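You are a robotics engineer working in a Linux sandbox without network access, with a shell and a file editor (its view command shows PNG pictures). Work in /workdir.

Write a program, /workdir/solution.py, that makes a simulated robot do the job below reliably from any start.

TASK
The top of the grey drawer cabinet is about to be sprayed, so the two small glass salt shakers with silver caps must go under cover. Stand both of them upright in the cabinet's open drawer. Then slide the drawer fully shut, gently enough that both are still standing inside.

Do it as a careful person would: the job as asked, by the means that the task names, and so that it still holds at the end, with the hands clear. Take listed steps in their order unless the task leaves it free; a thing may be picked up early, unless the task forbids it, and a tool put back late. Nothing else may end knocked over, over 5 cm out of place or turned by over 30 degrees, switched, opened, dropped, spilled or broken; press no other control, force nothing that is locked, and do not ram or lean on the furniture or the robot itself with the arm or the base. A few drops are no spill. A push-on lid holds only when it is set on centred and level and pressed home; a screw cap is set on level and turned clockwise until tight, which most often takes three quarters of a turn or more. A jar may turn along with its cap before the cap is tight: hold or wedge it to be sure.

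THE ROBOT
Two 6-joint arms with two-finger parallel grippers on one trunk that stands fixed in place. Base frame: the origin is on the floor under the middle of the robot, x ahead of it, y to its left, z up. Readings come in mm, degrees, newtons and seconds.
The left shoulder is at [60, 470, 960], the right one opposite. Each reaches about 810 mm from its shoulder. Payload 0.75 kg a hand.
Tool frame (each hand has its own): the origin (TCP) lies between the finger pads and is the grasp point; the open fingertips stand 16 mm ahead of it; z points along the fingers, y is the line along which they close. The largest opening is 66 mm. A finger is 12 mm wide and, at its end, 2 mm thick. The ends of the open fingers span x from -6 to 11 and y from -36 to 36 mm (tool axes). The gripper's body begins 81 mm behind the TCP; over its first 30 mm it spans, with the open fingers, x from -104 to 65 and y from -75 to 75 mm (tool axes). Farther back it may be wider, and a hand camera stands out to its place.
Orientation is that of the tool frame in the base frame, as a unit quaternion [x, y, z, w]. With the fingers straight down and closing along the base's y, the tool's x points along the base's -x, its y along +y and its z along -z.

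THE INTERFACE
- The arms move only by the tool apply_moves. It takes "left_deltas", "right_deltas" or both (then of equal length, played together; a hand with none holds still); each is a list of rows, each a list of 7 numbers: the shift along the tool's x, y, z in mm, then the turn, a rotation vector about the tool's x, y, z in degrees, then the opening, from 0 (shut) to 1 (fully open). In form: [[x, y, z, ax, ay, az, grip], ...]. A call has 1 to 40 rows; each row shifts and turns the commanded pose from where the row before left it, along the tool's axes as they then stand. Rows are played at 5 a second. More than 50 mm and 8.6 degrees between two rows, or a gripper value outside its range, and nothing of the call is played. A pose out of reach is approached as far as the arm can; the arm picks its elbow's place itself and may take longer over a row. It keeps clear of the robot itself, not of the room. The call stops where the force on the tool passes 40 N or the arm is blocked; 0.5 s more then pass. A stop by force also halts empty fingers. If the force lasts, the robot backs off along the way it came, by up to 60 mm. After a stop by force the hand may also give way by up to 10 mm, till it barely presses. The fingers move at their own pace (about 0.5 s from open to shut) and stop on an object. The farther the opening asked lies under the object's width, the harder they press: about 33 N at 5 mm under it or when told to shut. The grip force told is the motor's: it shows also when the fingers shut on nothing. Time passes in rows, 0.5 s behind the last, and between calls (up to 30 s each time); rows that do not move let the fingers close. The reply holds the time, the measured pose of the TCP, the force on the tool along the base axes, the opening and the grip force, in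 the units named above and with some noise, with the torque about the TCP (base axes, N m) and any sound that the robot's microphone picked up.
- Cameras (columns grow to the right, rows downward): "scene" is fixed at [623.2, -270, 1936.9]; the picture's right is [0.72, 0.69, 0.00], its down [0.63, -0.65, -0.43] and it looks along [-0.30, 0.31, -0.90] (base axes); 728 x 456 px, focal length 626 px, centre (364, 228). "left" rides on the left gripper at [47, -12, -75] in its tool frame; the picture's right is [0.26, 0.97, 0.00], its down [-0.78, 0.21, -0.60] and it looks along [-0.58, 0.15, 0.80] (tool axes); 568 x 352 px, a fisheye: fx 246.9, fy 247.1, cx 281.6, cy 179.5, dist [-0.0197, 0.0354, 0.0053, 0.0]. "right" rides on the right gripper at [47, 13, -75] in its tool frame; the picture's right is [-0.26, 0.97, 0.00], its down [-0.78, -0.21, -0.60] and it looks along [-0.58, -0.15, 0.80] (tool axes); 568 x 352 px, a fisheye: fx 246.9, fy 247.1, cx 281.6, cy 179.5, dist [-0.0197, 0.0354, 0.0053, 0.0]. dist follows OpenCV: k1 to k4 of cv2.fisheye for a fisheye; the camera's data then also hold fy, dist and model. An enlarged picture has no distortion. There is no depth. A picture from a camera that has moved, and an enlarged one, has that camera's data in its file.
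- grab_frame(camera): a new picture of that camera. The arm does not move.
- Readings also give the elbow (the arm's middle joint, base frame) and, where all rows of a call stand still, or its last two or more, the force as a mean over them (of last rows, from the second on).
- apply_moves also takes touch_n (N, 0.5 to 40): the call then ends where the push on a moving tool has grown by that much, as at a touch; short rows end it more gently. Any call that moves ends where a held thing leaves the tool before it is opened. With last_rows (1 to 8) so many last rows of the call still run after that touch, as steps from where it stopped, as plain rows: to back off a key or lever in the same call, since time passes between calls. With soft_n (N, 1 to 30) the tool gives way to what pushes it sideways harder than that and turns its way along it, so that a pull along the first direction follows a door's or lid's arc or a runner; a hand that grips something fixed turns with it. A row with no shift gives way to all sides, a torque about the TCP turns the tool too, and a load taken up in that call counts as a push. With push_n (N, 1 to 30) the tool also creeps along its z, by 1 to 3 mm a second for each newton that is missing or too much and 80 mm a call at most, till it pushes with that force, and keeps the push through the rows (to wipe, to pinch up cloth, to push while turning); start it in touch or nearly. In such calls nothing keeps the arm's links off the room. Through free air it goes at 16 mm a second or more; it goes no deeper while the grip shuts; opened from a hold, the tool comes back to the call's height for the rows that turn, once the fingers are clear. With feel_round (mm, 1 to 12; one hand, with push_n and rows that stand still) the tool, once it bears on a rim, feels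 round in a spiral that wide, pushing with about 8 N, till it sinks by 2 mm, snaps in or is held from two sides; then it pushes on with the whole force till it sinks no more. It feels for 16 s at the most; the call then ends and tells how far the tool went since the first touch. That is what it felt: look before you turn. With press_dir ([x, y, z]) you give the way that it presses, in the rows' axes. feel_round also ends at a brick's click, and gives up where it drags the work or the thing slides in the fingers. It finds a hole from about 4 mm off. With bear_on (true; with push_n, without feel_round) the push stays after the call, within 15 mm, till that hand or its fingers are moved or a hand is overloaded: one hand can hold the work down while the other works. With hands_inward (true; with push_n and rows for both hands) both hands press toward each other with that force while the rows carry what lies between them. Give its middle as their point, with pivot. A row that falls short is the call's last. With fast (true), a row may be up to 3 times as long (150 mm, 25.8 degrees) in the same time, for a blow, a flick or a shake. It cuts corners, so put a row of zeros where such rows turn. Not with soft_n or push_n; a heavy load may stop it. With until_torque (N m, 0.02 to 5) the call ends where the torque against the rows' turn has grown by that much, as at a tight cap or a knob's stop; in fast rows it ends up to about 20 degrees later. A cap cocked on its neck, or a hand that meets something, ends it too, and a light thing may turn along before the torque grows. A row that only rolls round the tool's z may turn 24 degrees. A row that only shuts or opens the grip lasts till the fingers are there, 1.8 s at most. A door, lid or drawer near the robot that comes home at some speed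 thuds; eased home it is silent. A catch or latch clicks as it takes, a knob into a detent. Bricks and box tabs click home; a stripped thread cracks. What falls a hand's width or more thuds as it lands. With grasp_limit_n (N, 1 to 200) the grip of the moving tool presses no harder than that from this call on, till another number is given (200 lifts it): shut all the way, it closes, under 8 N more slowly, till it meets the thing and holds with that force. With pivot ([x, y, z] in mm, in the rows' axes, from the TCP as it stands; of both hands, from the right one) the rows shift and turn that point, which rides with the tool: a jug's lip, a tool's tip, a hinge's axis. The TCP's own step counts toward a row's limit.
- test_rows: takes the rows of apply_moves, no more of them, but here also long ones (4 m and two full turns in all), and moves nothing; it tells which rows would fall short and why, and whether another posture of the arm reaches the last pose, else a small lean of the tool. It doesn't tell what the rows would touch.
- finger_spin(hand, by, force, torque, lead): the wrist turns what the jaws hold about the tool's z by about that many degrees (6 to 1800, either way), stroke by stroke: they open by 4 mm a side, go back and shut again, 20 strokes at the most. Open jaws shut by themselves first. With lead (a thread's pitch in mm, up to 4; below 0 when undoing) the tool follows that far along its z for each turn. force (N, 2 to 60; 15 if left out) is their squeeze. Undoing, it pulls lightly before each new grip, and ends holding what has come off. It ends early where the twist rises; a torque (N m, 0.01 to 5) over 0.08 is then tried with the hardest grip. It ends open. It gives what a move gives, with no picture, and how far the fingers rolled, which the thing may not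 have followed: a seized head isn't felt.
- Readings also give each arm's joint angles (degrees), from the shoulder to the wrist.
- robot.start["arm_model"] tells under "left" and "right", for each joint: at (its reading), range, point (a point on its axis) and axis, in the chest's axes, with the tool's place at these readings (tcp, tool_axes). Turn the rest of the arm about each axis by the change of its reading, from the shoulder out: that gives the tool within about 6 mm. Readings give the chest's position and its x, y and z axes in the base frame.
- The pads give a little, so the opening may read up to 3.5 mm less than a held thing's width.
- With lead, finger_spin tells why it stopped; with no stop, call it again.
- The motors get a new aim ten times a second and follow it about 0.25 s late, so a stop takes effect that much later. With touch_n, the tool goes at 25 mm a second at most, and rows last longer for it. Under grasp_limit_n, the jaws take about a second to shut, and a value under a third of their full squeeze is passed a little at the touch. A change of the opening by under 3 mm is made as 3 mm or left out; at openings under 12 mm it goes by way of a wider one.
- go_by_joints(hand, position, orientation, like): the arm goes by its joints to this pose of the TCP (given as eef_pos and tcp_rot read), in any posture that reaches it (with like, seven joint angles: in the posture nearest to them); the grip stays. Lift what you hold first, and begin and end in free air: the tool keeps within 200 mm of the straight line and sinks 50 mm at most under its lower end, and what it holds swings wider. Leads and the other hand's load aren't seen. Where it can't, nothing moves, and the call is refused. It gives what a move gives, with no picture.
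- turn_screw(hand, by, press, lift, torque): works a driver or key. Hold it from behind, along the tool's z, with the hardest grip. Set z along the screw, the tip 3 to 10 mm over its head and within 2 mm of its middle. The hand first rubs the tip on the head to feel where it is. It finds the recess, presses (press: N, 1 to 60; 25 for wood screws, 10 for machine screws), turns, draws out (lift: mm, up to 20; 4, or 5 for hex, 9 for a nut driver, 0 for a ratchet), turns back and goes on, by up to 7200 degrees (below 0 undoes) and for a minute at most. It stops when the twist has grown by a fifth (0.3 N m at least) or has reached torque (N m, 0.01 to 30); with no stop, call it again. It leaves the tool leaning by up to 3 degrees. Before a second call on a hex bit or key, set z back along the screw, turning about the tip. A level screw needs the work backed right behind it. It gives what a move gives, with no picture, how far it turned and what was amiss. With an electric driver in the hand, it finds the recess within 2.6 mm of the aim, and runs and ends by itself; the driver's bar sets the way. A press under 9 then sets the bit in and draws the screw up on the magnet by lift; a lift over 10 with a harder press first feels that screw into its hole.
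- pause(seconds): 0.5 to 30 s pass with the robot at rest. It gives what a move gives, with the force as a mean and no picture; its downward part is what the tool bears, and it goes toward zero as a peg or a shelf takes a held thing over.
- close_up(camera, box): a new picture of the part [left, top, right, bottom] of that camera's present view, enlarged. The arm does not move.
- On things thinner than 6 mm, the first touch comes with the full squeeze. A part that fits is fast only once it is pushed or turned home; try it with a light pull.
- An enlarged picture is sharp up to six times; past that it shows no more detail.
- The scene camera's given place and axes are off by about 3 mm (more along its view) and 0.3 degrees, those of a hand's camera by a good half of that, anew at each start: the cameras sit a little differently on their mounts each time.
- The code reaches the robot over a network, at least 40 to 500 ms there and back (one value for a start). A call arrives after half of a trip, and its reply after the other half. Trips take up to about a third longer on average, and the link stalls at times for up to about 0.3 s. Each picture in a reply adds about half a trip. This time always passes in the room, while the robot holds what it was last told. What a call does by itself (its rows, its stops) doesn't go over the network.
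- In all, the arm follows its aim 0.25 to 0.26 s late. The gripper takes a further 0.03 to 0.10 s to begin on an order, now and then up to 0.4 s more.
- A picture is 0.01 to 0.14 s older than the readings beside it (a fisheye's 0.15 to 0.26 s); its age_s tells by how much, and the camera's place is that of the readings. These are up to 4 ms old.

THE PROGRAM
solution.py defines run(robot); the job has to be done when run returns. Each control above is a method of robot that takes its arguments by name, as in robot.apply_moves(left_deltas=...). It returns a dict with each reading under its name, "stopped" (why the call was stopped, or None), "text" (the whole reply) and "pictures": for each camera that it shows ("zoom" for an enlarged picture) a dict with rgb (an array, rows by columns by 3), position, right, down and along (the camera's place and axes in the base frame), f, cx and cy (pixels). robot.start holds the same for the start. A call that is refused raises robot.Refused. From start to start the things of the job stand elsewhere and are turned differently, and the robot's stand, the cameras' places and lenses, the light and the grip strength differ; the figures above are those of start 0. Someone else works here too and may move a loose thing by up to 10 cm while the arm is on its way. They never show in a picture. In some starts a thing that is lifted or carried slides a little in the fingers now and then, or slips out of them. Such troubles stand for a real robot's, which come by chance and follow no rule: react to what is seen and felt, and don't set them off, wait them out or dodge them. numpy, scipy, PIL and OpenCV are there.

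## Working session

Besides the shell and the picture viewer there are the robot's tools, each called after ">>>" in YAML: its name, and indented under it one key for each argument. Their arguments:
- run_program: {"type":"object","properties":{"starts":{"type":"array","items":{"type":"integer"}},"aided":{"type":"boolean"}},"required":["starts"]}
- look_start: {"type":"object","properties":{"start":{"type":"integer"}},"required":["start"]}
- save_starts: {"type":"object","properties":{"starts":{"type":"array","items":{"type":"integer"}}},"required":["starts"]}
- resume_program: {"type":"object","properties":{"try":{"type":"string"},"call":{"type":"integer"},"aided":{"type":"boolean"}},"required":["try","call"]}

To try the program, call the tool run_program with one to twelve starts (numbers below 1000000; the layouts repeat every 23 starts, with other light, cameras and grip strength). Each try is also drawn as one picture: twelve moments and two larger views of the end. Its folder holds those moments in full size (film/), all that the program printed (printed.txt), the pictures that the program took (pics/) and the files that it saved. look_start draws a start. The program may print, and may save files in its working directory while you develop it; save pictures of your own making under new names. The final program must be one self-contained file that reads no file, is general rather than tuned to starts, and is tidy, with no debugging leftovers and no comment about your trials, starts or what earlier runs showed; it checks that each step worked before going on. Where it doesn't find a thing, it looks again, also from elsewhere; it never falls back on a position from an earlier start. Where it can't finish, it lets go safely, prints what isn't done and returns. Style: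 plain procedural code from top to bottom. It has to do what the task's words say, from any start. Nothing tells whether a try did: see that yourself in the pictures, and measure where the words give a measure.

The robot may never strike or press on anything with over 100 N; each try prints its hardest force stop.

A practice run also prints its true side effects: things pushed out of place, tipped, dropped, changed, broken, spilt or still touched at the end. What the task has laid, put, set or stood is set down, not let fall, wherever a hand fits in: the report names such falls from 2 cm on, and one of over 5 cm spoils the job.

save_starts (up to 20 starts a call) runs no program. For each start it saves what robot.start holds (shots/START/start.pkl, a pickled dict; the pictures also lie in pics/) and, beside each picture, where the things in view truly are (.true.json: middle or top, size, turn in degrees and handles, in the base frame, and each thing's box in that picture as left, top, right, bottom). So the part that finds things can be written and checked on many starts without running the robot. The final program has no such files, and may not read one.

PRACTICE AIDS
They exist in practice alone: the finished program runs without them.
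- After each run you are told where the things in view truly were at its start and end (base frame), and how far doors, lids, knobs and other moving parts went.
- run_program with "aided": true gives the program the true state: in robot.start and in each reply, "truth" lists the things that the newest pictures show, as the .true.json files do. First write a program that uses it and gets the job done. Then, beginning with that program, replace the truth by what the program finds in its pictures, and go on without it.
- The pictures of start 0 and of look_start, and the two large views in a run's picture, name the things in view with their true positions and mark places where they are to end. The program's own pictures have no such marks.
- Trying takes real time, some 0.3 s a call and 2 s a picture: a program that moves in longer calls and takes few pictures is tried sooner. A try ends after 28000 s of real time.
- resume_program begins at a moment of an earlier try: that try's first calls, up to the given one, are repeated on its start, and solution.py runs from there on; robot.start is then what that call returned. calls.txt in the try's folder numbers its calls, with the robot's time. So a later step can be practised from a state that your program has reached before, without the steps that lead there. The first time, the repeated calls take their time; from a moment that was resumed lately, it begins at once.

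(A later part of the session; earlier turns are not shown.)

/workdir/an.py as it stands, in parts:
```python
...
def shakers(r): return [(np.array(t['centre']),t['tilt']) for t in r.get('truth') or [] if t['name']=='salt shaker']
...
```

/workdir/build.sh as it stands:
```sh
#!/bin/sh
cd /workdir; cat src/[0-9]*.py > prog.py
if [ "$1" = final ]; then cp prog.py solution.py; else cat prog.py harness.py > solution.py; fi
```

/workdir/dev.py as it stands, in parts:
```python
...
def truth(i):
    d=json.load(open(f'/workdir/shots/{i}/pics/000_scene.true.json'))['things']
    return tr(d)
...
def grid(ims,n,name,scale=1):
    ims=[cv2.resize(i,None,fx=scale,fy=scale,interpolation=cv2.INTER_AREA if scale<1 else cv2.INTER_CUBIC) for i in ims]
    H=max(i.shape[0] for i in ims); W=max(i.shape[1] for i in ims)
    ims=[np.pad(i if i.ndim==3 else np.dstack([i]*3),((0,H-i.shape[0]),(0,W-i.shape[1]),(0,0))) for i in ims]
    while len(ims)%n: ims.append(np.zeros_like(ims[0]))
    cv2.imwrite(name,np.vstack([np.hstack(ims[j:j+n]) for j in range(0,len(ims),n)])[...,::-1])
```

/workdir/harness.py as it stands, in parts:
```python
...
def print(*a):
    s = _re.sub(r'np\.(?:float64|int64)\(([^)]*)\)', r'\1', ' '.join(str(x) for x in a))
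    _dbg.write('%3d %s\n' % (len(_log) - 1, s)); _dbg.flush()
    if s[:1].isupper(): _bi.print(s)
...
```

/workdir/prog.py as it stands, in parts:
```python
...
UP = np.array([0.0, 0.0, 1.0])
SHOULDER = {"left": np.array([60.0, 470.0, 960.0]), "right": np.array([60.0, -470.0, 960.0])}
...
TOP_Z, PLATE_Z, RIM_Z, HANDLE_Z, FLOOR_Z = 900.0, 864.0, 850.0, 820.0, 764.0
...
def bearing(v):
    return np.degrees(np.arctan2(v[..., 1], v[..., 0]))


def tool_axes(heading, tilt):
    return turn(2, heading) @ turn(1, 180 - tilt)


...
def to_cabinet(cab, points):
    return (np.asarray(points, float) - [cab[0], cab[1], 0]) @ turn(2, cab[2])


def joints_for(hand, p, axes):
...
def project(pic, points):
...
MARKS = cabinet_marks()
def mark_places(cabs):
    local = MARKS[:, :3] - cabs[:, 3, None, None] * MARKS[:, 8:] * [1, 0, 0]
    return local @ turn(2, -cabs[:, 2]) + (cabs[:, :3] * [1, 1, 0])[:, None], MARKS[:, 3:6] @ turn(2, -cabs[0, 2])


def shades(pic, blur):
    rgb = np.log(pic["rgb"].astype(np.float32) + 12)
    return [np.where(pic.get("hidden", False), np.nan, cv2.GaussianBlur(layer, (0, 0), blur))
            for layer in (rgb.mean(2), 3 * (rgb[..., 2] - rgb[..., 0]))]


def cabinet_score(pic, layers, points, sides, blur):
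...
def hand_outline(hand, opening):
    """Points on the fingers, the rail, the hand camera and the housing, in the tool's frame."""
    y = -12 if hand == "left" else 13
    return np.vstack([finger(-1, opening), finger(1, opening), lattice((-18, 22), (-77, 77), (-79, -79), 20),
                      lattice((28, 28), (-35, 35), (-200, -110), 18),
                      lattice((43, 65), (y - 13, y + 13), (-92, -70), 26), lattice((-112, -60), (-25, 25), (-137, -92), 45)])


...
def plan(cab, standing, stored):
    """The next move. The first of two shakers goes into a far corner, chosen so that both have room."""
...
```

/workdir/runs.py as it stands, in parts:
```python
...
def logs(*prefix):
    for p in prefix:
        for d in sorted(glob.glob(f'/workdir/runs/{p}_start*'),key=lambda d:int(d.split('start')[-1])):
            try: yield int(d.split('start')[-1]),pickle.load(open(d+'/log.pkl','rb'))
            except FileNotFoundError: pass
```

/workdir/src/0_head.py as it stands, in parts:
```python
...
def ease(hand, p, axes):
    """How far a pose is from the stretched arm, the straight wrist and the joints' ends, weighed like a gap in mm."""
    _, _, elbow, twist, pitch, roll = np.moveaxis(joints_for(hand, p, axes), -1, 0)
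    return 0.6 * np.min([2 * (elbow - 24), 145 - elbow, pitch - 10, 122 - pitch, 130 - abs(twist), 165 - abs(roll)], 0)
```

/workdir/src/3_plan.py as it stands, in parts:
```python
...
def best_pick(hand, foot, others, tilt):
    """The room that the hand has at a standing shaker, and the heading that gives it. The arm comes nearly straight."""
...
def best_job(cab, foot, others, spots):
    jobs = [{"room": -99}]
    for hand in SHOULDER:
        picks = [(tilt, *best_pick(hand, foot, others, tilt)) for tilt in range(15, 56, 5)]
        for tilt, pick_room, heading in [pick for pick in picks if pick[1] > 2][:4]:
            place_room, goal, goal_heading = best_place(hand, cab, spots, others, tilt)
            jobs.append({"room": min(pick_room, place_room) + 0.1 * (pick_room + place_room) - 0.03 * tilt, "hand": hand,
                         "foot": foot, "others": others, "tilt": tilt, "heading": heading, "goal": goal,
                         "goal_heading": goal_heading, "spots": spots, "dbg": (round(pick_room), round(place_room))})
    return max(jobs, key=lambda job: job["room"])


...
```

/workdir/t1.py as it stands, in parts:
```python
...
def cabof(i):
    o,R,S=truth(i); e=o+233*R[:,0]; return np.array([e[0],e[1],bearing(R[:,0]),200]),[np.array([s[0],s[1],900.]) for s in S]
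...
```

```bash
cd /workdir; for s in 16 19 12 18; do echo == $s; grep -E "push|NOTE|STOP|down" runs/012_start$s/dbg.txt | cut -c1-100; done
```

```text
== 16
 45   down [0.3 0.2 7.2] 0 [ 1. -2.  5.]
 46   down [0.  0.6 4.4] 0 [ 0. -3.  6.]
 47   down [-0.2  0.9  0.8] 0 [-0. -1.  5.]
 48   down [-0.1  0.8 -1. ] 0 [-2.  1.  6.]
 49   down [ 0.7  0.9 -0.9] 2.6 [-4.  3.  8.]
 50   down [ 1.5  0.7 -0.9] 5.1 [-6.  6. 10.]
 94   down [ 0.8 -0.3  7.6] 0 [-10.   7.   3.]
 95   down [ 1.6 -0.7  4.6] 0 [-8.  5.  3.]
 96   down [ 2.3 -1.1  2.8] 0 [-5.  4.  5.]
 97   down [ 2.7 -1.3  0.4] 0 [-5.  5.  5.]
 98   down [ 3.1 -1.4 -2. ] 0 [-4.  3.  5.]
 99   down [ 3.3 -2.  -3.1] 1.4 [-7.  5.  6.]
100   down [ 4.1 -2.7 -3.1] 3.9 [-4.  3.  9.]
112 push (22.012934271125967, 'left', 20, 40)
125   push [ -5.4  -1.5 842.7] 0 15.1 18
126   push [ -3.   -1.4 842.4] 0 14.1 18
127   push [ -1.5  -1.7 842.5] 0 16.7 20
128   push [ -1.2  -2.2 842.3] 2.1 22.1 26
129   push [ -0.9  -2.8 842.3] 4.2 28.0 33
130 STOP 130 shut_drawer/creep/send stopped in row 6 (left hand): the force on the tool passed its l
130   push [ -2.1  -2.2 841.5] 7.7 3.9 4
== 19
 51   down [-0.3  0.5  6.3] 0 [ 3. -2.  4.]
 52   down [0.  0.4 4.3] 0 [ 3. -3.  5.]
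 53   down [0.4 0.4 3.9] 2.1 [ 4. -3.  9.]
 54   down [1.  0.4 4. ] 4.7 [-0. -1. 12.]
 96   down [0.3 0.4 6.4] 0 [ 1. -2.  4.]
 97   down [0.8 0.2 5.7] 1.8 [ 2. -3. 10.]
 98   down [1.4 0.2 5.4] 4.0 [ 2. -3. 12.]
110 push (13.773076570036533, 'left', 20, 40)
120   push [ -6.2  -1.2 843.1] 0 13.9 17
121   push [ -3.5  -1.4 842.8] 0 15.0 18
122   push [ -1.3  -1.3 843. ] 0 13.2 16
123 NOTE 123 heard: thud
123   push [  1.   -1.1 842.8] 0 15.1 18
124   push [  1.3  -1.5 842.7] 2.1 21.2 26
125   push [  1.3  -1.7 842.7] 4.5 27.1 32
126   push [  1.6  -2.  842.5] 6.7 33.4 39
== 12
 47   down [-0.1 -0.7  4.8] 0 [ -9. -10.   4.]
 48   down [0.3 0.  2.9] 0 [-7. -8.  3.]
 49   down [0.6 0.2 0.7] 0 [-7. -8.  4.]
 50   down [ 1.1  0.8 -1. ] 0 [-5. -4.  4.]
 51   down [ 1.4  1.  -3.3] 0 [-6. -5.  6.]
 52   down [ 2.5  1.6 -3.5] 2.3 [-6. -5.  7.]
 53   down [ 3.2  2.5 -3.3] 5.0 [-3. -2. 10.]
 96   down [-0.3 -0.9  7.5] 1.5 [1. 0. 5.]
 97   down [ 0.1 -0.4  4.6] 0 [2. 2. 5.]
 98   down [-0.  -0.3  1.9] 0 [2. 2. 5.]
 99   down [-0.3 -0.4 -0.8] 0 [-0.  2.  4.]
100   down [-0.1 -0.3 -2.9] 0 [4. 5. 7.]
101   down [ 0.4  0.2 -3.1] 2.3 [ 2.  4. 10.]
102   down [ 0.5  0.1 -2.9] 4.9 [-1. -1. 14.]
114 push (24.0, 'right', 20, 40)
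125   push [ -6.7   0.6 844.3] 0 4.7 18
126   push [ -4.9   0.5 844.4] 0 5.7 14
127   push [ -1.5   0.5 844.6] 0 4.7 13
128   push [ -1.2   0.5 844.7] 2.2 6.7 15
129   push [ -1.2   1.  844.6] 4.6 9.7 15
130   push [ -1.3   1.3 844.7] 7.3 12.0 18
== 18
 46   down [0.2 0.2 7. ] 0 [1. 3. 5.]
 47   down [ 0.2 -0.8  4.5] 0 [2. 3. 5.]
 48   down [-0.3 -0.8  1.6] 0 [1. 1. 5.]
 49   down [-0.3 -0.8 -0.7] 0 [2. 2. 5.]
 50   down [-0.4 -0.6 -2.5] 0 [2. 3. 5.]
 51   down [ 0.5  0.1 -2.9] 2.1 [2. 3. 8.]
 52   down [ 1.3  0.3 -3.1] 4.4 [ 1.  2. 11.]
 95   down [-0.6  1.2  6.3] 0 [2. 2. 6.]
 96   down [-0.7  0.9  3.9] 0 [2. 3. 5.]
 97   down [-0.7  0.9  1.2] 0 [2. 3. 6.]
 98   down [-0.7  0.7 -1.8] 0 [2. 2. 6.]
 99   down [-0.4  0.9 -3.5] 0 [1. 1. 7.]
100   down [ 0.7  1.8 -3.5] 2.5 [1. 1. 9.]
101   down [ 1.3  2.3 -3.8] 4.7 [-0.  0. 12.]
113 push (24.0, 'right', 20, 40)
125   push [ -5.7   0.1 842.7] 0 5.2 16
126   push [ -4.   -0.2 842.9] 0 5.7 16
127   push [ -3.1  -0.2 842.9] 1.5 7.1 14
128   push [ -3.   -0.2 842.9] 4.0 8.0 13
129   push [ -3.    0.2 842.7] 6.4 11.5 16
```

```bash
cd /workdir; cat > t14.py <<'EOF'
import sys
from dev import *; from runs import *; from prog import *
np.set_printoptions(suppress=True,linewidth=200,precision=1)
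run_,st_,a,b=sys.argv[1],int(sys.argv[2]),int(sys.argv[3]),int(sys.argv[4])
L=pickle.load(open(f'runs/{run_}_start{st_}/log.pkl','rb'))
for k in range(a,b):
    l=L[k]; r=l[2]; arm=(l[4] or {}).get('arm')
    if l[0]=='apply_moves':
        h=arm['hand']; rows=l[1][h+'_deltas']
        print(k,l[3][-40:],len(rows),'t',r['t'],np.array(r[h+'_eef_pos']),'q',np.array(r[h+'_joint angles'])[[0,1,3,4,5,6]],'F',np.array(r[h+'_contact_force']),'aim0',arm['aim'][:3],'w',r[h+'_grip_width'])
        if r['stopped']: print(r['text'][:300])
    else: print(k,l[0],[(np.array(t['centre']),t['tilt']) for t in r.get('truth') or [] if t['name']=='salt shaker'])
print(arm and arm['errors'])
EOF
python3 t14.py 012 10 39 47; python3 t14.py 012 10 70 78; python3 t14.py 012 17 28 38
```

```text
39 close_up [(array([526.,  25., 936.]), 0), (array([673., 163., 936.]), 0)]
40 stow/approach/settle/move/play/send 4 t 83.6 [661.3 173.2 973.3] q [26.1 42.1 50.6  0.8 48.3  0.2] F [-29.2  14.4  -4.7] aim0 [-26.2  47.4  44.8] w 66.0
41 close_up [(array([526.,  25., 936.]), 0), (array([673., 163., 936.]), 0)]
42 stow/approach/settle/move/play/send 4 t 85.6 [681.3 163.9 953.8] q [26.1 49.3 41.1  0.8 50.5  0.2] F [-32.5  14.7  -4.9] aim0 [-25.9  53.5  39.1] w 66.0
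43 stow/approach/settle/move/play/send 2 t 86.7 [680.5 164.6 950.2] q [26.1 49.2 41.8  0.6 50.   0.7] F [14.7 -6.7  5.7] aim0 [-25.9  59.9  31.2] w 66.0
44 stow/approach/settle/move/play/send 2 t 88.0 [678.5 164.3 944.7] q [26.1 49.2 42.6  1.1 49.8  0.8] F [ 20.7 -10.3   4. ] aim0 [-25.9  59.4  32.1] w 66.0
45 stow/approach/settle/move/play/send 2 t 89.1 [679.2 165.7 941. ] q [26.  49.2 43.5  0.6 48.8  0.7] F [ 21.1 -10.2   0.3] aim0 [-25.9  58.7  33. ] w 66.0
46 stow/approach/settle/move/play/send 3 t 90.3 [681.2 164.6 942.9] q [26.  49.1 43.5  0.6 48.   0.7] F [ 26.  -13.2  -0.8] aim0 [-25.9  58.1  33.2] w 66.0
[ 0.2  0.2 -0.4  0.2 -0.4  1.6 -8.3  2.5 -0.6]
70 stow/approach/settle/move/play/send 2 t 131.3 [679.  164.8 949.1] q [26.1 48.7 43.   0.8 49.3  0.2] F [10.  -3.4 -1.2] aim0 [-26.   58.4  31.8] w 66.0
71 close_up [(array([526.,  25., 936.]), 0), (array([673., 163., 936.]), 0)]
72 stow/set_opening/send 4 t 133.7 [679.2 164.2 950. ] q [26.1 48.7 43.   0.8 49.2  0.3] F [-2.2  1.4 -1.1] aim0 [-26.   58.1  31.6] w 31.6
73 stow/move/play/send 5 t 135.4 [680.3 163.6 975.9] q [26.1 48.9 37.8  0.8 53.8  0.3] F [-32.   16.   -8.4] aim0 [-26.   58.1  31.6] w 31.1
74 close_up [(array([526.,  25., 936.]), 0), (array([674., 164., 962.]), 2)]
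75 stow/move/play/send 4 t 137.5 [672.6 167.2 980.4] q [26.1 46.9 40.2  0.8 54.5  0.3] F [-31.2  14.5  -8.3] aim0 [-26.   59.9  26.3] w 31.1
t: 137.5
left_eef_pos: [672.6, 167.2, 980.4]
left_tcp_rot: [0.209, 0.921, -0.082, 0.319]
left_contact_force: [-31.2, 14.5, -8.3]
left_ft_torque: [-0.01, -0.25, -0.01]
left_grip_width: 31.1
left_gripper_force: 23.3
left_joint angles: [26.1, 46.9, 0.0, 40.2, 0.8, 54.5, 0.3]
left_elbow: [293.1, 356.0, 
76 close_up [(array([526.,  25., 936.]), 0), (array([667., 168., 966.]), 2)]
77 stow/move/play/send 18 t 142.5 [420.7 235.  994.2] q [ 50.2  13.   94.4 -40.6  76.6 102.9] F [ 13.6 -14.7  -1.7] aim0 [-26.1  58.   29.2] w 31.0
[ 0.2  0.2 -0.4  0.2 -0.4  1.6 -8.3  2.5 -0.6]
28 close_up [(array([ 479., -346.,  936.]), 0), (array([ 619., -318.,  936.]), 0)]
29 stow/set_opening/send 4 t 65.0 [ 627.1 -312.5  952.2] q [16.3 32.  67.5 -2.8 55.9 -1.8] F [-6.9 -1.6  1.2] aim0 [16.1 43.1 56.4] w 31.0
30 stow/move/play/send 5 t 66.9 [ 626.1 -312.6  969.1] q [16.3 32.1 63.8 -2.6 60.7 -2. ] F [-3.8 -0.5 -8.8] aim0 [16.1 43.1 56.4] w 31.0
31 close_up [(array([ 479., -346.,  936.]), 0), (array([ 619., -318.,  954.]), 1)]
32 stow/move/play/send 9 t 70.1 [ 609.1 -318.5 1019.4] q [16.2 26.5 63.6 -2.4 65.6 -2.3] F [0.8 1.4 0.2] aim0 [16.1 41.  52.7] w 0.0
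t: 70.1
left_eef_pos: [243.5, 470.9, 1132.3]
left_tcp_rot: [-0.001, 0.995, -0.001, 0.103]
left_contact_force: [3.0, -0.9, 3.6]
left_ft_torque: [-0.02, 0.28, 0.03]
left_grip_width: 66.0
left_gripper_force: 0.0
left_joint angles: [-0.7, -38.7, 0.0, 109.9, 0.3, 97.1, -0.6]
left_elbow: [-80.9, 468.0, 12
33 withdraw/set_opening/send 4 t 72.0 [ 609.1 -318.5 1019.5] q [16.2 26.5 63.5 -2.4 65.6 -2.3] F [-4.3 -2.2 -1.5] aim0 [16.2 37.7 52.4] w 47.5
34 withdraw/move/play/send 4 t 73.7 [ 599.6 -320.7 1048.9] q [16.2 23.8 62.5 -2.3 68.6 -2.3] F [ 0.7  0.4 -9.1] aim0 [16.2 37.7 52.4] w 47.5
35 withdraw/park/swing/play/send 19 t 78.3 [ 243.  -468.6 1132.7] q [ -0.1 -39.  110.    0.5  97.   -0.4] F [ 2.8  1.5 -0.7] aim0 [16.2 33.3 51. ] w 47.5
36 close_up [(array([ 479., -346.,  936.]), 0), (array([ 626., -315.,  936.]), 0)]
37 close_up [(array([ 479., -346.,  936.]), 0), (array([ 626., -315.,  936.]), 0)]
None
```

```bash
cd /workdir; cat t1.py; cat dev.py; python3 - <<'EOF'
from dev import *; from prog import *
np.set_printoptions(suppress=True,linewidth=200,precision=0)
for i in range(23):
    o,R,S=truth(i); e=o+233*R[:,0]; cab=np.array([e[0],e[1],bearing(R[:,0]),200])
    print(i,cab[:3],[to_cabinet(cab,s)[:2] for s in S],[[round(np.linalg.norm((s-SHOULDER[h])[:2])) for h in SHOULDER] for s in S])
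EOF
```

```text
from dev import *; from prog import *
import time
def cabof(i):
    o,R,S=truth(i); e=o+233*R[:,0]; return np.array([e[0],e[1],bearing(R[:,0]),200]),[np.array([s[0],s[1],900.]) for s in S]
if __name__=='__main__':
  for i in range(23):
    cab,st=cabof(i); stored=[]
    t=time.time(); out=''
    for k in range(2):
        pl=plan(cab,st,stored); st=[s for s in st if s is not pl['foot']]; stored.append(pl['goal'])
        ax=tool_axes(pl['heading'],pl['tilt']); P=hand_outline(pl['hand'],66)@ax.T+pl['foot']+55*UP
        out+=' | %s t%d %s goal %s %.0f bottle %.0f'%(pl['hand'][0],pl['tilt'],pl['dbg'],to_cabinet(cab,pl['goal'])[:2].round(),pl['goal_heading']-cab[2],np.linalg.norm((to_cabinet(cab,P)-[268,-279,0])[:,:2],axis=1).min())
    print(i,out,round(time.time()-t,1))
import numpy as np, pickle, json, cv2
def truth(i):
    d=json.load(open(f'/workdir/shots/{i}/pics/000_scene.true.json'))['things']
    return tr(d)
def tr(d):
    dr=[t for t in d if t['name']=='tart tins drawer'][0]
    a=-np.array(dr['axis']); a/=np.linalg.norm(a); b=np.array([-a[1],a[0],0]); h=np.array(dr['handles'][0]); h[2]=0
    h=h-a*(200-dr['now'])
    return h,np.array([a,b,[0,0,1.]]).T,[np.array(t['centre']) for t in d if t['name']=='salt shaker']
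def start(i): return pickle.load(open(f'/workdir/shots/{i}/start.pkl','rb'))
def proj(c,P):
    Q=(np.asarray(P,float)-c['position'])@np.array([c['right'],c['down'],c['along']]).T
    if c.get('model')=='fisheye':
        r=np.hypot(Q[...,0],Q[...,1])+1e-9; t=np.arctan2(r,Q[...,2]); k=c['dist']
        s=t*(1+k[0]*t**2+k[1]*t**4+k[2]*t**6+k[3]*t**8)/r
    else: s=1/Q[...,2]
    return np.stack([c['cx']+c['f']*s*Q[...,0],c['cy']+c.get('fy',c['f'])*s*Q[...,1]],-1)
def ray(c,uv):
    d=np.array([(uv[0]-c['cx'])/c['f'],(uv[1]-c['cy'])/c.get('fy',c['f']),1.])
    d=d@np.array([c['right'],c['down'],c['along']]); return d/np.linalg.norm(d)
def grid(ims,n,name,scale=1):
    ims=[cv2.resize(i,None,fx=scale,fy=scale,interpolation=cv2.INTER_AREA if scale<1 else cv2.INTER_CUBIC) for i in ims]
    H=max(i.shape[0] for i in ims); W=max(i.shape[1] for i in ims)
    ims=[np.pad(i if i.ndim==3 else np.dstack([i]*3),((0,H-i.shape[0]),(0,W-i.shape[1]),(0,0))) for i in ims]
    while len(ims)%n: ims.append(np.zeros_like(ims[0]))
    cv2.imwrite(name,np.vstack([np.hstack(ims[j:j+n]) for j in range(0,len(ims),n)])[...,::-1])
0 [473. 100.  -0.] [array([  53., -172.]), array([ 72., -56.])] [[715, 613], [646, 707]]
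1 [473. 150.  -0.] [array([  21., -157.]), array([218.,  73.])] [[645, 635], [678, 937]]
2 [473. 200.  -0.] [array([ 85., -20.]), array([167., -42.])] [[576, 819], [659, 855]]
3 [473. 150.  -0.] [array([55., 45.]), array([174.,   3.])] [[543, 813], [667, 856]]
4 [ 473. -100.   -0.] [array([ 60., -89.]), array([201., -84.])] [[811, 550], [897, 677]]
5 [ 441. -229.  -45.] [array([178., -43.]), array([ 59., -36.])] [[979, 484], [863, 433]]
6 [473. 200.  -0.] [array([  60., -164.]), array([  87., -100.])] [[642, 693], [622, 758]]
7 [ 441. -229.  -45.] [array([  94., -100.]), array([120.,  67.])] [[917, 390], [897, 552]]
8 [473. 200.  -0.] [array([ 68., -20.]), array([112.,  54.])] [[562, 809], [568, 894]]
9 [473. 200.  -0.] [array([168., -42.]), array([28., -9.])] [[659, 856], [522, 795]]
10 [473. 200.  -0.] [array([  53., -175.]), array([188.,  18.])] [[644, 680], [652, 914]]
11 [473. 100.  -0.] [array([  19., -101.]), array([104., -21.])] [[639, 638], [648, 754]]
12 [ 441. -229.  -45.] [array([184., -54.]), array([ 30., -13.])] [[988, 479], [828, 446]]
13 [473. 250.  -0.] [array([  33., -211.]), array([171., -21.])] [[620, 677], [632, 911]]
14 [473. 100.  -0.] [array([  81., -225.]), array([167.,  43.])] [[773, 603], [666, 844]]
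15 [ 441. -229.  -45.] [array([40., 27.]), array([129., -88.])] [[827, 487], [946, 419]]
16 [523. 200.  -0.] [array([  31., -184.]), array([ 17., -54.])] [[671, 693], [579, 781]]
17 [ 441. -229.  -45.] [array([110., -56.]), array([189.,  63.])] [[917, 437], [966, 579]]
18 [ 441. -229.  -45.] [array([31.,  8.]), array([126., -80.])] [[824, 467], [940, 424]]
19 [473. 250.  -0.] [array([ 37., -93.]), array([ 95., -19.])] [[548, 772], [561, 866]]
20 [ 441. -229.  -45.] [array([64., 18.]), array([124., 115.])] [[853, 486], [894, 598]]
21 [473. 200.  -0.] [array([ 23., -47.]), array([179.,  60.])] [[539, 760], [628, 940]]
22 [ 441. -229.  -45.] [array([152., -51.]), array([195.,  32.])] [[956, 463], [977, 555]]
```

```bash
cd /workdir; cat > t15.py <<'EOF'
from dev import *; from runs import *; from prog import *
np.set_printoptions(suppress=True,linewidth=200,precision=1)
rows=[]
for run_ in ('011','012'):
  for i,L in logs(run_):
    for l in L:
        if l[0]=='apply_moves' and not any(w in l[3] for w in ('lower','shut_drawer')):
            h=l[4]['arm']['hand']; r=l[2]
            q=joints_for(h,np.array(r[h+'_eef_pos']),Rotation.from_quat(r[h+'_tcp_rot']).as_matrix())
            rows.append((h=='left',q[2],np.linalg.norm(r[h+'_contact_force']),i,q[4]))
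R=np.array(rows)
for h in (1,0):
  for lo in (20,30,35,40,45,50,60,70,90):
    hi={20:30,30:35,35:40,40:45,45:50,50:60,60:70,70:90,90:150}[lo]
    m=(R[:,0]==h)&(R[:,1]>=lo)&(R[:,1]<hi)
    if m.any(): print(h,lo,m.sum(),np.percentile(R[m,2],[50,90,100]),sorted(set(R[m,3].astype(int).tolist()))[:8])
EOF
python3 t15.py
```

```text
1 20 3 [36.  36.6 36.7] [10]
1 30 13 [23.4 33.  35.6] [1, 10]
1 35 27 [18.  33.  35.4] [1, 2, 3, 6, 9, 10, 11, 16]
1 40 52 [19.8 29.4 31.6] [1, 2, 3, 6, 8, 9, 10, 11]
1 45 51 [22.2 26.6 30.3] [1, 2, 3, 6, 8, 9, 10, 11]
1 50 54 [18.5 23.9 27.6] [1, 2, 3, 8, 9, 10, 11, 14]
1 60 55 [10.4 20.1 22.1] [1, 2, 3, 6, 8, 9, 11, 14]
1 70 183 [ 8.4 17.  22. ] [1, 2, 3, 6, 8, 9, 10, 11]
1 90 167 [ 7.1 13.7 24.6] [1, 2, 3, 4, 6, 7, 8, 9]
0 30 2 [18.8 26.  27.8] [14]
0 35 11 [12.4 27.9 30.1] [4, 14, 20]
0 40 11 [22.3 27.  30.5] [4, 14, 20]
0 45 22 [13.4 24.3 28. ] [4, 14, 17, 20, 22]
0 50 76 [13.8 21.  23.9] [4, 12, 14, 17, 20, 22]
0 60 49 [16.5 20.  22.9] [4, 7, 12, 14, 17, 18, 20, 22]
0 70 151 [ 8.3 15.1 21.2] [4, 7, 12, 14, 17, 18, 20, 22]
0 90 133 [ 7.3 13.9 17.6] [1, 2, 3, 4, 6, 7, 8, 9]
```

```bash
cd /workdir; sed -i 's/np.min(\[2 \* (elbow - 24), 145 - elbow/np.min([1.3 * (elbow - 24), 145 - elbow/' src/0_head.py
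python3 - <<'EOF'
s=open('/workdir/src/3_plan.py').read()
old=s[s.index("        picks = [(tilt"):s.index("            place_room, goal")]
new='''        for tilt in range(15, 61, 5):
            pick_room, heading = best_pick(hand, foot, others, tilt)
            if pick_room < max(2, max(job["room"] for job in jobs) - 3):
                continue
'''
s=s.replace(old,new)
open('/workdir/src/3_plan.py','w').write(s)
EOF
./build.sh; python3 t1.py
```

```text
0  | l t40 (17, 22) goal [-52.  35.] 40 bottle 264 | r t30 (21, 9) goal [-111.  -25.] 90 bottle 186 7.4
1  | l t45 (15, 22) goal [-52.  35.] 30 bottle 316 | l t35 (16, 13) goal [-91. -45.] -90 bottle 230 5.3
2  | l t20 (20, 13) goal [-42. -35.] -20 bottle 240 | l t40 (17, 17) goal [-62.  35.] 30 bottle 221 3.4
3  | l t50 (13, 19) goal [-52.  35.] 30 bottle 273 | l t15 (22, 21) goal [-101.  -45.] -90 bottle 301 2.7
4  | r t45 (15, 22) goal [-52. -35.] -30 bottle 130 | r t20 (22, 21) goal [-101.   45.] 90 bottle 213 3.3
5  | r t25 (21, 18) goal [-62.  35.] 40 bottle 159 | r t15 (22, 17) goal [-91. -25.] -30 bottle 233 2.8
6  | l t35 (15, 23) goal [-62.  35.] 50 bottle 211 | l t35 (17, 13) goal [-91. -45.] -90 bottle 195 4.5
7  | r t25 (22, 18) goal [-62.  35.] 40 bottle 281 | r t15 (22, 17) goal [-91. -25.] -30 bottle 165 3.1
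8  | l t30 (21, 21) goal [-52.  35.] 40 bottle 314 | l t20 (22, 18) goal [-101.  -45.] -90 bottle 249 3.6
9  | l t40 (17, 23) goal [-52.  35.] 40 bottle 221 | l t15 (22, 21) goal [-91. -15.] 70 bottle 273 3.1
10  | l t40 (18, 23) goal [-52.  35.] 40 bottle 271 | l t35 (16, 13) goal [-91. -45.] -90 bottle 194 4.2
11  | l t40 (17, 15) goal [-42. -35.] -10 bottle 276 | l t35 (18, 17) goal [-62.  35.] 30 bottle 263 4.5
12  | r t25 (20, 18) goal [-62.  35.] 40 bottle 147 | r t15 (22, 17) goal [-91. -25.] -30 bottle 270 3.0
13  | l t35 (20, 23) goal [-62.  35.] 50 bottle 231 | l t30 (18, 15) goal [-91. -45.] -90 bottle 188 4.7
14  | l t40 (15, 22) goal [-52.  35.] 40 bottle 301 | r t30 (22, 9) goal [-111.  -25.] 90 bottle 145 5.7
15  | r t25 (21, 18) goal [-62.  35.] 40 bottle 288 | r t15 (22, 17) goal [-91. -25.] -30 bottle 150 3.1
16  | l t45 (15, 22) goal [-52.  35.] 30 bottle 238 | l t20 (19, 21) goal [-101.  -45.] -90 bottle 261 5.2
17  | r t25 (22, 18) goal [-62.  35.] 40 bottle 251 | r t15 (22, 17) goal [-91. -25.] -30 bottle 186 3.4
18  | r t25 (20, 18) goal [-62.  35.] 40 bottle 279 | r t15 (22, 17) goal [-91. -25.] -30 bottle 158 2.9
19  | l t30 (20, 21) goal [-52.  35.] 40 bottle 256 | l t15 (20, 21) goal [-101.  -15.] 80 bottle 212 3.1
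20  | r t25 (19, 18) goal [-62.  35.] 40 bottle 318 | r t15 (22, 17) goal [-91. -25.] -30 bottle 274 3.3
21  | l t35 (21, 23) goal [-62.  35.] 50 bottle 308 | l t15 (22, 20) goal [-101.  -45.] -90 bottle 251 3.0
22  | r t25 (19, 18) goal [-62.  35.] 40 bottle 229 | r t15 (22, 17) goal [-91. -25.] -30 bottle 169 3.1
```

```bash
cd /workdir; cat > t16.py <<'EOF'
import sys
from t1 import *
np.set_printoptions(suppress=True,linewidth=200,precision=0)
rng=np.random.default_rng(int(sys.argv[1]))
def moved(cab,s,others):
    while True:
        a=rng.uniform(0,6.283); n=s+rng.uniform(40,100)*np.array([np.cos(a),np.sin(a),0]); c=to_cabinet(cab,n)
        if 20<c[0]<300 and abs(c[1])<320 and all(np.linalg.norm(n-o)>50 for o in others) and np.linalg.norm(c[:2]-[166,-180])>65 and np.linalg.norm(c[:2]-[147,198])>60 and np.linalg.norm(c[:2]-[268,-279])>80: return n
bad=0;N=0
for i in range(23):
  for when in (0,1):
    cab,st=cabof(i); stored=[]; out=''; low=False; N+=1
    for k in range(2):
        if k==when:
            j=rng.integers(len(st)); st[j]=moved(cab,st[j],[s for m,s in enumerate(st) if m!=j])
        pl=plan(cab,st,stored)
        if pl['room']<3: out+=' | NONE %s %s'%(round(pl['room']),[(to_cabinet(cab,s)[:2],[round(np.linalg.norm((s-SHOULDER[h])[:2])) for h in SHOULDER]) for s in st]); low=True; bad+=1; break
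        st=[s for s in st if s is not pl['foot']]; stored.append(pl['goal'])
        ax=tool_axes(pl['heading'],pl['tilt']); P=hand_outline(pl['hand'],66)@ax.T+pl['foot']+55*UP
        bot=np.linalg.norm((to_cabinet(cab,P)-[268,-279,0])[:,:2],axis=1).min()
        out+=' | %s t%d %s at %s %d goal %s %.0f bottle %.0f'%(pl['hand'][0],pl['tilt'],pl['dbg'],to_cabinet(cab,pl['foot'])[:2],np.linalg.norm((pl['foot']-SHOULDER[pl['hand']])[:2]),to_cabinet(cab,pl['goal'])[:2].round(),pl['goal_heading']-cab[2],bot)
        low|=min(pl['dbg'])<9 or bot<100
    if low: print(i,when,out,flush=True)
print(bad,N)
EOF
export OMP_NUM_THREADS=1; (python3 t16.py 1 > /tmp/a1.txt & python3 t16.py 2 > /tmp/a2.txt; wait); cat /tmp/a1.txt /tmp/a2.txt
```

```text
1 1  | l t45 (15, 22) at [218.  73.] 677 goal [-52.  35.] 30 bottle 316 | l t50 (11, 7) at [  91. -170.] 702 goal [-52. -35.] -20 bottle 188
4 0  | r t45 (15, 22) at [ 235. -157.] 682 goal [-52. -35.] -30 bottle 61 | r t20 (22, 21) at [ 60. -89.] 550 goal [-101.   45.] 90 bottle 213
6 1  | l t35 (15, 23) at [  87. -100.] 622 goal [-62.  35.] 50 bottle 211 | l t45 (8, 10) at [  89. -213.] 696 goal [-52. -25.] 0 bottle 166
13 1  | l t35 (20, 23) at [171. -21.] 631 goal [-62.  35.] 50 bottle 231 | l t50 (11, 6) at [  78. -282.] 701 goal [-52. -25.] 0 bottle 155
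0 46
0 1  | l t40 (17, 22) at [ 72. -56.] 645 goal [-52.  35.] 40 bottle 264 | l t55 (7, 7) at [ 117. -131.] 728 goal [-52. -35.] -20 bottle 199
2 0  | l t60 (5, 13) at [246. -58.] 736 goal [-42.  45.] 50 bottle 182 | l t20 (20, 22) at [ 85. -20.] 576 goal [-81.  -5.] 30 bottle 240
4 0  | r t55 (7, 17) at [ 262. -115.] 721 goal [-42. -35.] -30 bottle 64 | r t20 (22, 21) at [ 60. -89.] 550 goal [-101.   45.] 90 bottle 213
6 1  | l t35 (15, 23) at [  87. -100.] 622 goal [-62.  35.] 50 bottle 211 | l t50 (10, 7) at [ 103. -215.] 707 goal [-52. -25.] 0 bottle 153
9 0  | l t55 (6, 16) at [242. -54.] 731 goal [-42.  35.] 30 bottle 188 | l t15 (22, 23) at [28. -9.] 521 goal [-91.  -5.] 40 bottle 273
0 46
```

```bash
cd /workdir; cat > t17.py <<'EOF'
import sys
from an import *
E=[]
for run_ in sys.argv[1:]:
  for i,L in logs(run_):
    o,R,S=truth(i%23); e=o+233*R[:,0]; cab=np.array([e[0],e[1],bearing(R[:,0]),200])
    D=[l.rstrip() for l in open(glob.glob(f'runs/{run_}_start{i}/dbg.txt')[0])]
    for n,d in enumerate(D):
        if d[4:].startswith('job'): job=d
        if 'stood at' in d:
            v=[float(x) for x in re.findall(r'-?\d+\.?\d*',job[4:])]; tilt,goal,off=v[0],np.array(v[5:7]),v[7]
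            k=int(d[:3]); ss=[to_cabinet(cab,c)[:2] for l in L[k:k+8] for c,t in shakers(l[2]) if c[2]<850]
            if not ss: continue
            c=min(ss,key=lambda c:np.linalg.norm(c-goal)); err=c-goal; h=np.radians(off)
            E.append([job.split()[2]=='left',tilt,off,*err,err@[np.cos(h),np.sin(h)],err@[-np.sin(h),np.cos(h)]])
E=np.array(E); 
for h in (0,1):
    m=E[:,0]==h; print(h,m.sum(),'mean',E[m,3:].mean(0),'sd',E[m,3:].std(0),'max',np.abs(E[m,3:]).max(0))
print(E[np.argsort(E[:,5])][:8])
EOF
python3 t17.py 011 012
```

```text
0 15 mean [-3.2  0.2 -3.1  1.1] sd [2.9 2.8 2.4 3.1] max [9.8 6.6 7.2 7.8]
1 21 mean [-3.4 -1.9 -3.7 -0.7] sd [4.  2.7 3.3 3.6] max [12.   7.  11.1 12. ]
[[  1.   35.  -10.  -12.   -4.  -11.1  -6. ]
 [  1.   45.   30.   -8.   -4.   -8.9   0.5]
 [  1.   45.   30.   -6.   -4.   -7.2  -0.5]
 [  0.   15.  -20.   -6.2   3.8  -7.2   1.4]
 [  0.   15.  -30.   -3.8   6.6  -6.6   3.8]
 [  1.   30.   40.   -5.   -4.   -6.4   0.1]
 [  1.   40.   40.   -5.   -4.   -6.4   0.1]
 [  0.   25.   40.   -9.8   1.8  -6.4   7.6]]
```

```bash
cd /workdir; cat > t18.py <<'EOF'
import sys,prog
from t1 import *
prog.GRIP_HEIGHT=float(sys.argv[1]); out=''
for i in (0,1,2,4,5,6,10,11,13,14,16,18,20):
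    cab,st=cabof(i); stored=[]; out+=' %d:'%i
    for k in range(2):
        pl=plan(cab,st,stored); st=[s for s in st if s is not pl['foot']]; stored.append(pl['goal'])
        out+='%s%d%s'%(pl['hand'][0],pl['tilt'],pl['dbg'])
print(sys.argv[1],out)
EOF
export OMP_NUM_THREADS=1; python3 t18.py 48 & python3 t18.py 43; wait; python3 - <<'EOF'
import sys; sys.path.insert(0,'/workdir')
from dev import *; from runs import *
ims=[]
for run_,s,ks in (('011',6,(78,81)),('011',4,(85,88)),('012',17,(31,))):
    L=pickle.load(open(f'/workdir/runs/{run_}_start{s}/log.pkl','rb'))
    for k in ks: ims.append(L[k][2]['pictures']['zoom']['rgb'])
grid(ims,3,'/workdir/v/slides.png',0.8)
EOF
```

```text
48  0:l50(8, 17)l35(16, 13) 1:l45(14, 21)l35(17, 12) 2:l20(21, 11)l35(11, 13) 4:r45(14, 21)r15(21, 20) 5:r25(20, 17)r15(22, 16) 6:l35(15, 22)l30(11, 14) 10:l40(17, 23)l30(10, 14) 11:l35(19, 22)l35(16, 13) 13:l35(20, 22)l30(19, 14) 14:l40(15, 22)r25(19, 6) 16:l45(14, 21)l20(20, 16) 18:r25(19, 17)r15(22, 16) 20:r35(17, 18)r15(22, 18)
43  0:l35(17, 11)l50(9, 9) 1:l45(14, 20)l35(17, 11) 2:l20(22, 10)l45(16, 11) 4:r45(14, 20)r15(21, 17) 5:r25(19, 16)r15(22, 15) 6:l35(15, 22)l30(12, 11) 10:l40(17, 21)l30(11, 11) 11:l30(13, 12)l35(16, 17) 13:l35(20, 22)l25(13, 15) 14:r55(8, 8)l35(9, 11) 16:l40(14, 21)l20(21, 15) 18:r25(19, 16)r15(22, 15) 20:r30(17, 16)r15(22, 15)
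```

View /workdir/v/slides.png

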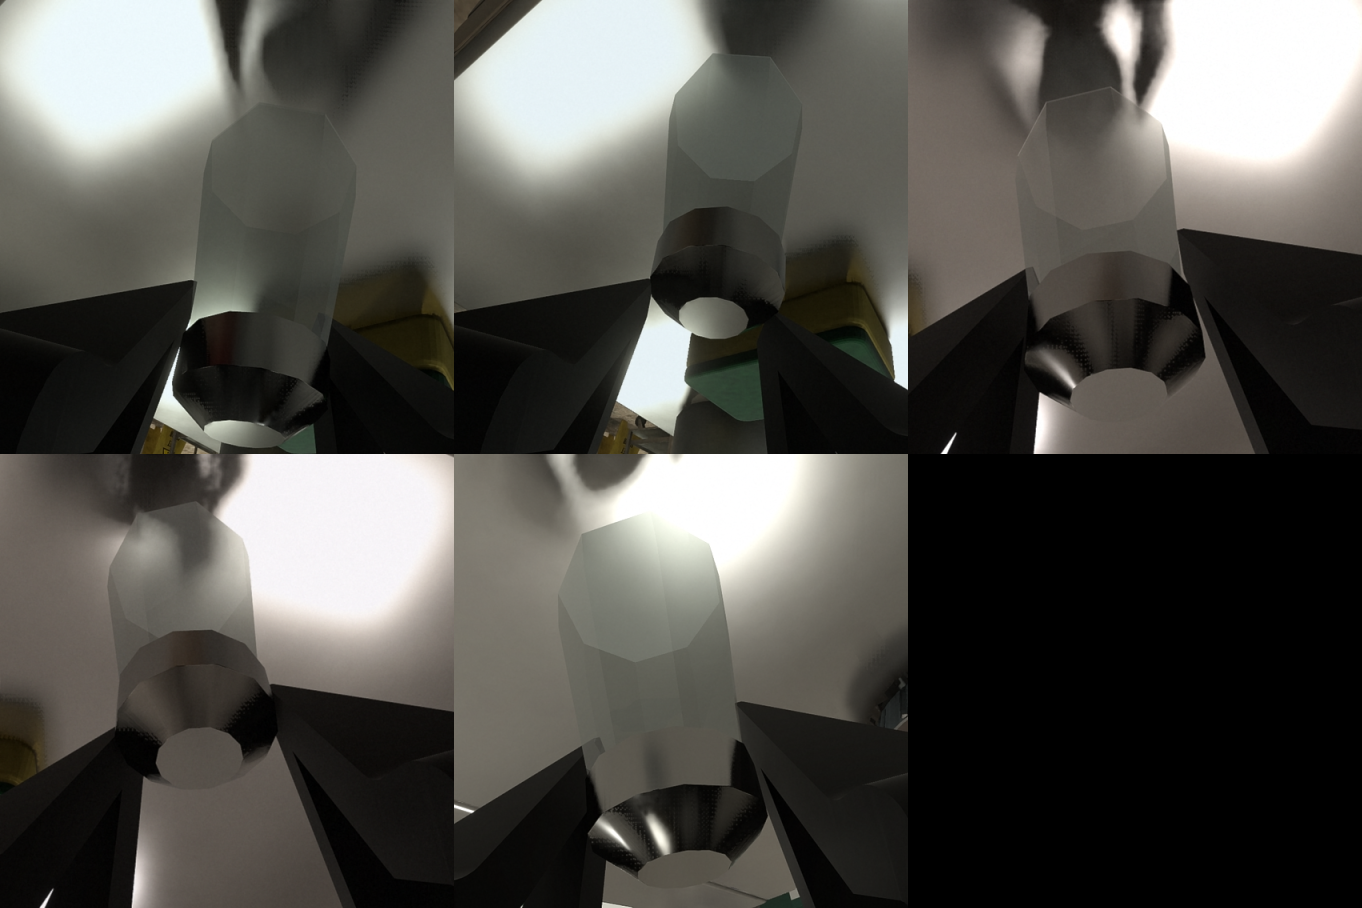

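```bash
cd /workdir; cat > t19.py <<'EOF'
import sys
from dev import *; from runs import *; from prog import *
np.set_printoptions(suppress=True,linewidth=200,precision=2)
ims=[]
for i,L in logs('011','012'):
    l=L[-1]; pic=l[2]['pictures']['zoom']; cab=l[4]['cab']; im=pic['rgb'].copy()
    outs=np.arange(-10,40,1.); cabs=np.column_stack([np.tile(cab[:3],(len(outs),1)),outs])
    res=[]
    for blur in (1.2,2,3):
        sc=cabinet_score(pic,shades(pic,blur),*mark_places(cabs),blur); res.append((outs[sc.argmax()],round(sc.max()-np.median(sc),3)))
    P=mark_places(cabs[10:11])[0][0]; P=P[to_cabinet(cab,P)[:,0]<0]
    for u in project(pic,P): cv2.circle(im,tuple(int(v) for v in u),1,(255,0,0),-1)
    print(i,im.shape,round(pic['f']),res)
    if i in (1,4,7,16): ims.append(im)
grid(ims,2,'v/shut.png',1)
EOF
python3 t19.py
```

```text
1 (456, 728, 3) 1009 [(np.float64(-9.0), np.float64(0.075)), (np.float64(-9.0), np.float64(0.074)), (np.float64(-10.0), np.float64(0.065))]
2 (456, 728, 3) 1112 [(np.float64(-10.0), np.float64(0.081)), (np.float64(-10.0), np.float64(0.081)), (np.float64(-10.0), np.float64(0.079))]
3 (456, 728, 3) 842 [(np.float64(0.0), np.float64(0.066)), (np.float64(0.0), np.float64(0.056)), (np.float64(0.0), np.float64(0.046))]
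4 (456, 728, 3) 843 [(np.float64(32.0), np.float64(0.034)), (np.float64(9.0), np.float64(0.029)), (np.float64(2.0), np.float64(0.038))]
6 (456, 728, 3) 1078 [(np.float64(-9.0), np.float64(0.072)), (np.float64(-9.0), np.float64(0.072)), (np.float64(-10.0), np.float64(0.069))]
7 (456, 728, 3) 1231 [(np.float64(8.0), np.float64(0.047)), (np.float64(8.0), np.float64(0.022)), (np.float64(35.0), np.float64(0.02))]
8 (456, 728, 3) 1302 [(np.float64(-9.0), np.float64(0.07)), (np.float64(-9.0), np.float64(0.07)), (np.float64(-9.0), np.float64(0.07))]
9 (456, 728, 3) 924 [(np.float64(6.0), np.float64(0.036)), (np.float64(34.0), np.float64(0.029)), (np.float64(38.0), np.float64(0.031))]
10 (456, 728, 3) 1390 [(np.float64(-8.0), np.float64(0.076)), (np.float64(-9.0), np.float64(0.069)), (np.float64(-8.0), np.float64(0.067))]
11 (456, 728, 3) 1359 [(np.float64(-10.0), np.float64(0.067)), (np.float64(-10.0), np.float64(0.079)), (np.float64(-10.0), np.float64(0.074))]
12 (456, 728, 3) 893 [(np.float64(38.0), np.float64(0.059)), (np.float64(0.0), np.float64(0.044)), (np.float64(1.0), np.float64(0.031))]
14 (456, 728, 3) 959 [(np.float64(7.0), np.float64(0.051)), (np.float64(7.0), np.float64(0.05)), (np.float64(3.0), np.float64(0.043))]
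16 (456, 728, 3) 924 [(np.float64(0.0), np.float64(0.112)), (np.float64(0.0), np.float64(0.103)), (np.float64(0.0), np.float64(0.099))]
17 (456, 728, 3) 860 [(np.float64(37.0), np.float64(0.06)), (np.float64(36.0), np.float64(0.055)), (np.float64(37.0), np.float64(0.044))]
18 (456, 728, 3) 772 [(np.float64(-1.0), np.float64(0.078)), (np.float64(-1.0), np.float64(0.076)), (np.float64(-1.0), np.float64(0.076))]
19 (456, 728, 3) 830 [(np.float64(-1.0), np.float64(0.101)), (np.float64(-1.0), np.float64(0.102)), (np.float64(-1.0), np.float64(0.1))]
20 (456, 728, 3) 1022 [(np.float64(36.0), np.float64(0.067)), (np.float64(36.0), np.float64(0.072)), (np.float64(36.0), np.float64(0.057))]
22 (456, 728, 3) 1065 [(np.float64(-10.0), np.float64(0.064)), (np.float64(-10.0), np.float64(0.07)), (np.float64(-10.0), np.float64(0.065))]
```

View /workdir/v/shut.png

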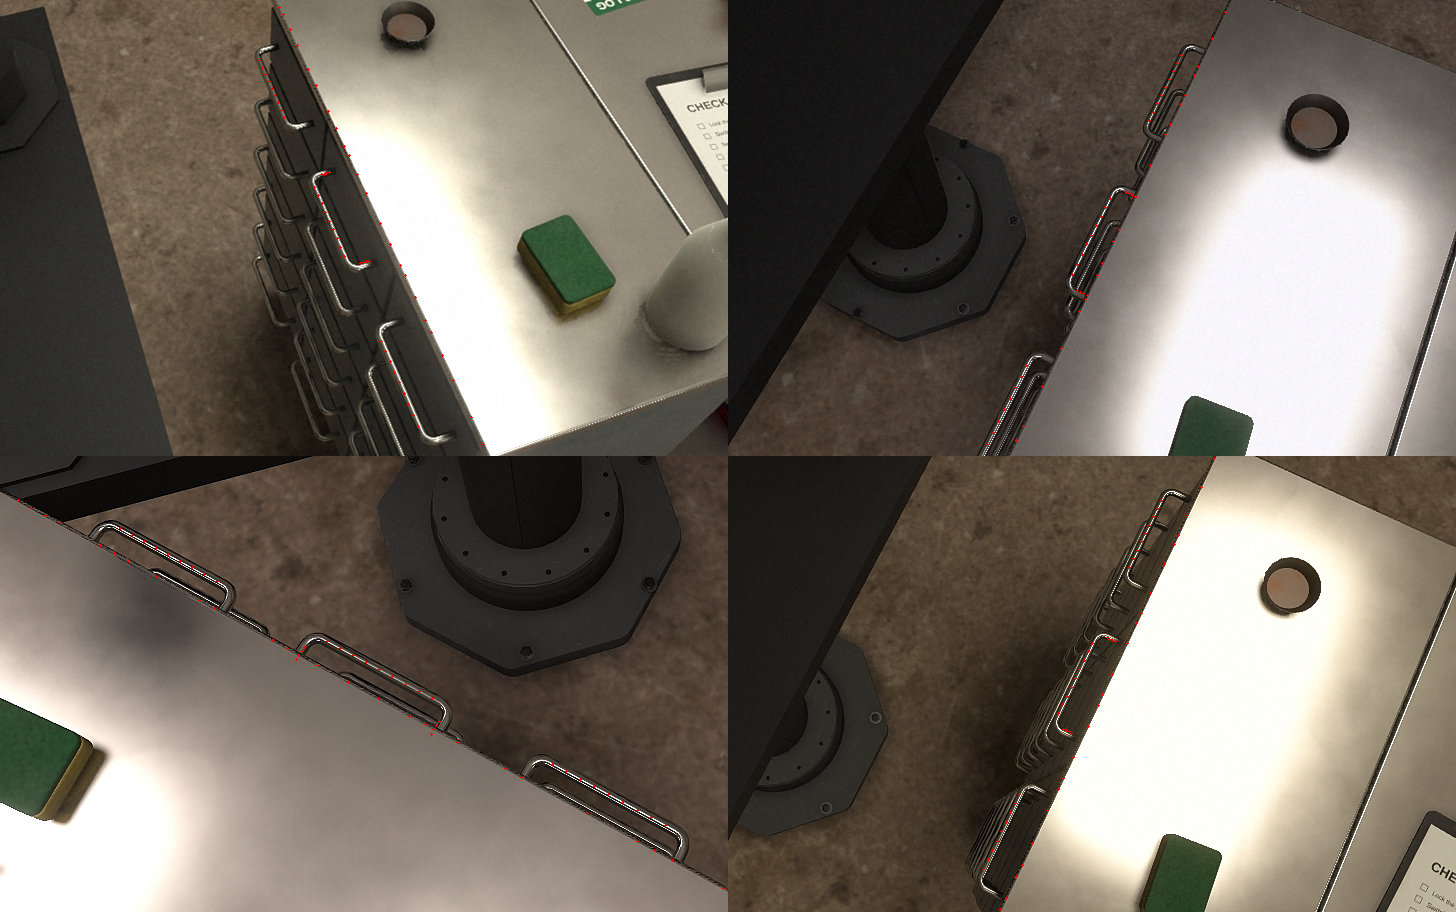

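```bash
cd /workdir; cat > t19.py <<'EOF'
import sys,prog
from dev import *; from runs import *; from prog import *
np.set_printoptions(suppress=True,linewidth=200,precision=2)
M=prog.MARKS.copy(); prog.MARKS[:,7]=(M[:,8]==1)&(M[:,2]==HANDLE_Z)&(M[:,0]<-30)
for i,L in logs('011','012'):
    l=L[-1]; pic=l[2]['pictures']['zoom']; cab=l[4]['cab']
    outs=np.arange(-12,25,1.); cabs=np.column_stack([np.tile(cab[:3],(len(outs),1)),outs])
    for blur in (0.8*pic['f']/626,):
        sc=cabinet_score(pic,shades(pic,blur),*mark_places(cabs),blur)
        print(i,outs[sc.argmax()],' '.join('%3d'%(100*v) for v in sc[::2]))
EOF
python3 t19.py
```

```text
1 0.0 -25 -21 -25 -25 -25  17  79 -25 -25 -25 -25 -25 -14 -23 -25 -25 -17  -7 -11
2 0.0 -25 -25 -25 -25 -25 -25  74 -25 -25 -25 -25 -25 -15  -6  -1  -4 -14 -21 -23
3 0.0 -11   1 -12 -25 -25 -21  75 -25 -25 -16 -17 -19   9  -7 -16 -21 -12  -3  -6
4 0.0  41 -23 -13   1 -25 -25  79 -25 -25 -24   4   0 -16 -16 -17 -14  -6  -1 -11
6 0.0 -25 -25 -25 -25 -25  18  72 -25 -25 -25 -25 -25 -13  -6  -6 -11 -22 -24 -25
7 0.0 -15  -6   4 -21 -25 -25  69 -25 -25 -25   0  -7 -10  -6  -8  -8  -8  -4  -4
8 0.0 -25 -25 -25 -25 -25 -21  74 -25 -25 -25 -25 -25 -14  -6   5   0 -25 -25 -25
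9 0.0  44 -22 -20   6 -25 -25  64 -11 -25 -22  -4   0 -12 -17 -16 -12 -11  -5  -7
10 0.0 -25 -12 -20 -25 -25 -25  73 -25 -25 -25 -25 -25 -24 -25 -24  -3 -12 -18 -22
11 1.0  -9   7   4 -25 -25 -25  64  23 -25 -25 -25 -25 -23 -14 -11  -6  -8  -8  -3
12 0.0  -7 -14 -21 -25 -25 -22  75 -25 -25 -25 -23 -14 -12 -17 -19 -16 -11 -13 -19
14 0.0 -21 -13  38 -20 -25 -25  78 -25 -25 -24  -7  -1  -4 -13 -15 -14 -12  -8  -3
16 0.0 -19  -3  -1 -25 -25 -20  75 -25 -25  44 -19 -25 -20 -22 -20 -16 -18  -6  -9
17 0.0 -19 -10 -18  -6 -25 -25  69  -7 -25 -25 -16  -6 -11 -11  -9 -13 -18 -15 -10
18 0.0  -5 -24 -25 -25 -25  13  75 -25 -25 -25 -25 -25 -21  66  -2 -25 -24 -25 -11
19 -1.0  -8   9  -7 -25 -25  47  74 -25 -25 -21  -9  60 -25 -25 -25  14   6 -21  -8
20 0.0 -18 -25 -18 -25 -25 -25  74 -25 -25 -25 -11  -6  -7  -5  -4  -7 -12 -13 -10
22 -1.0   4 -25 -25 -25 -25  69  25 -25 -25 -25 -25 -25  -8  -6  -4  -4  -8  -5  -1
```

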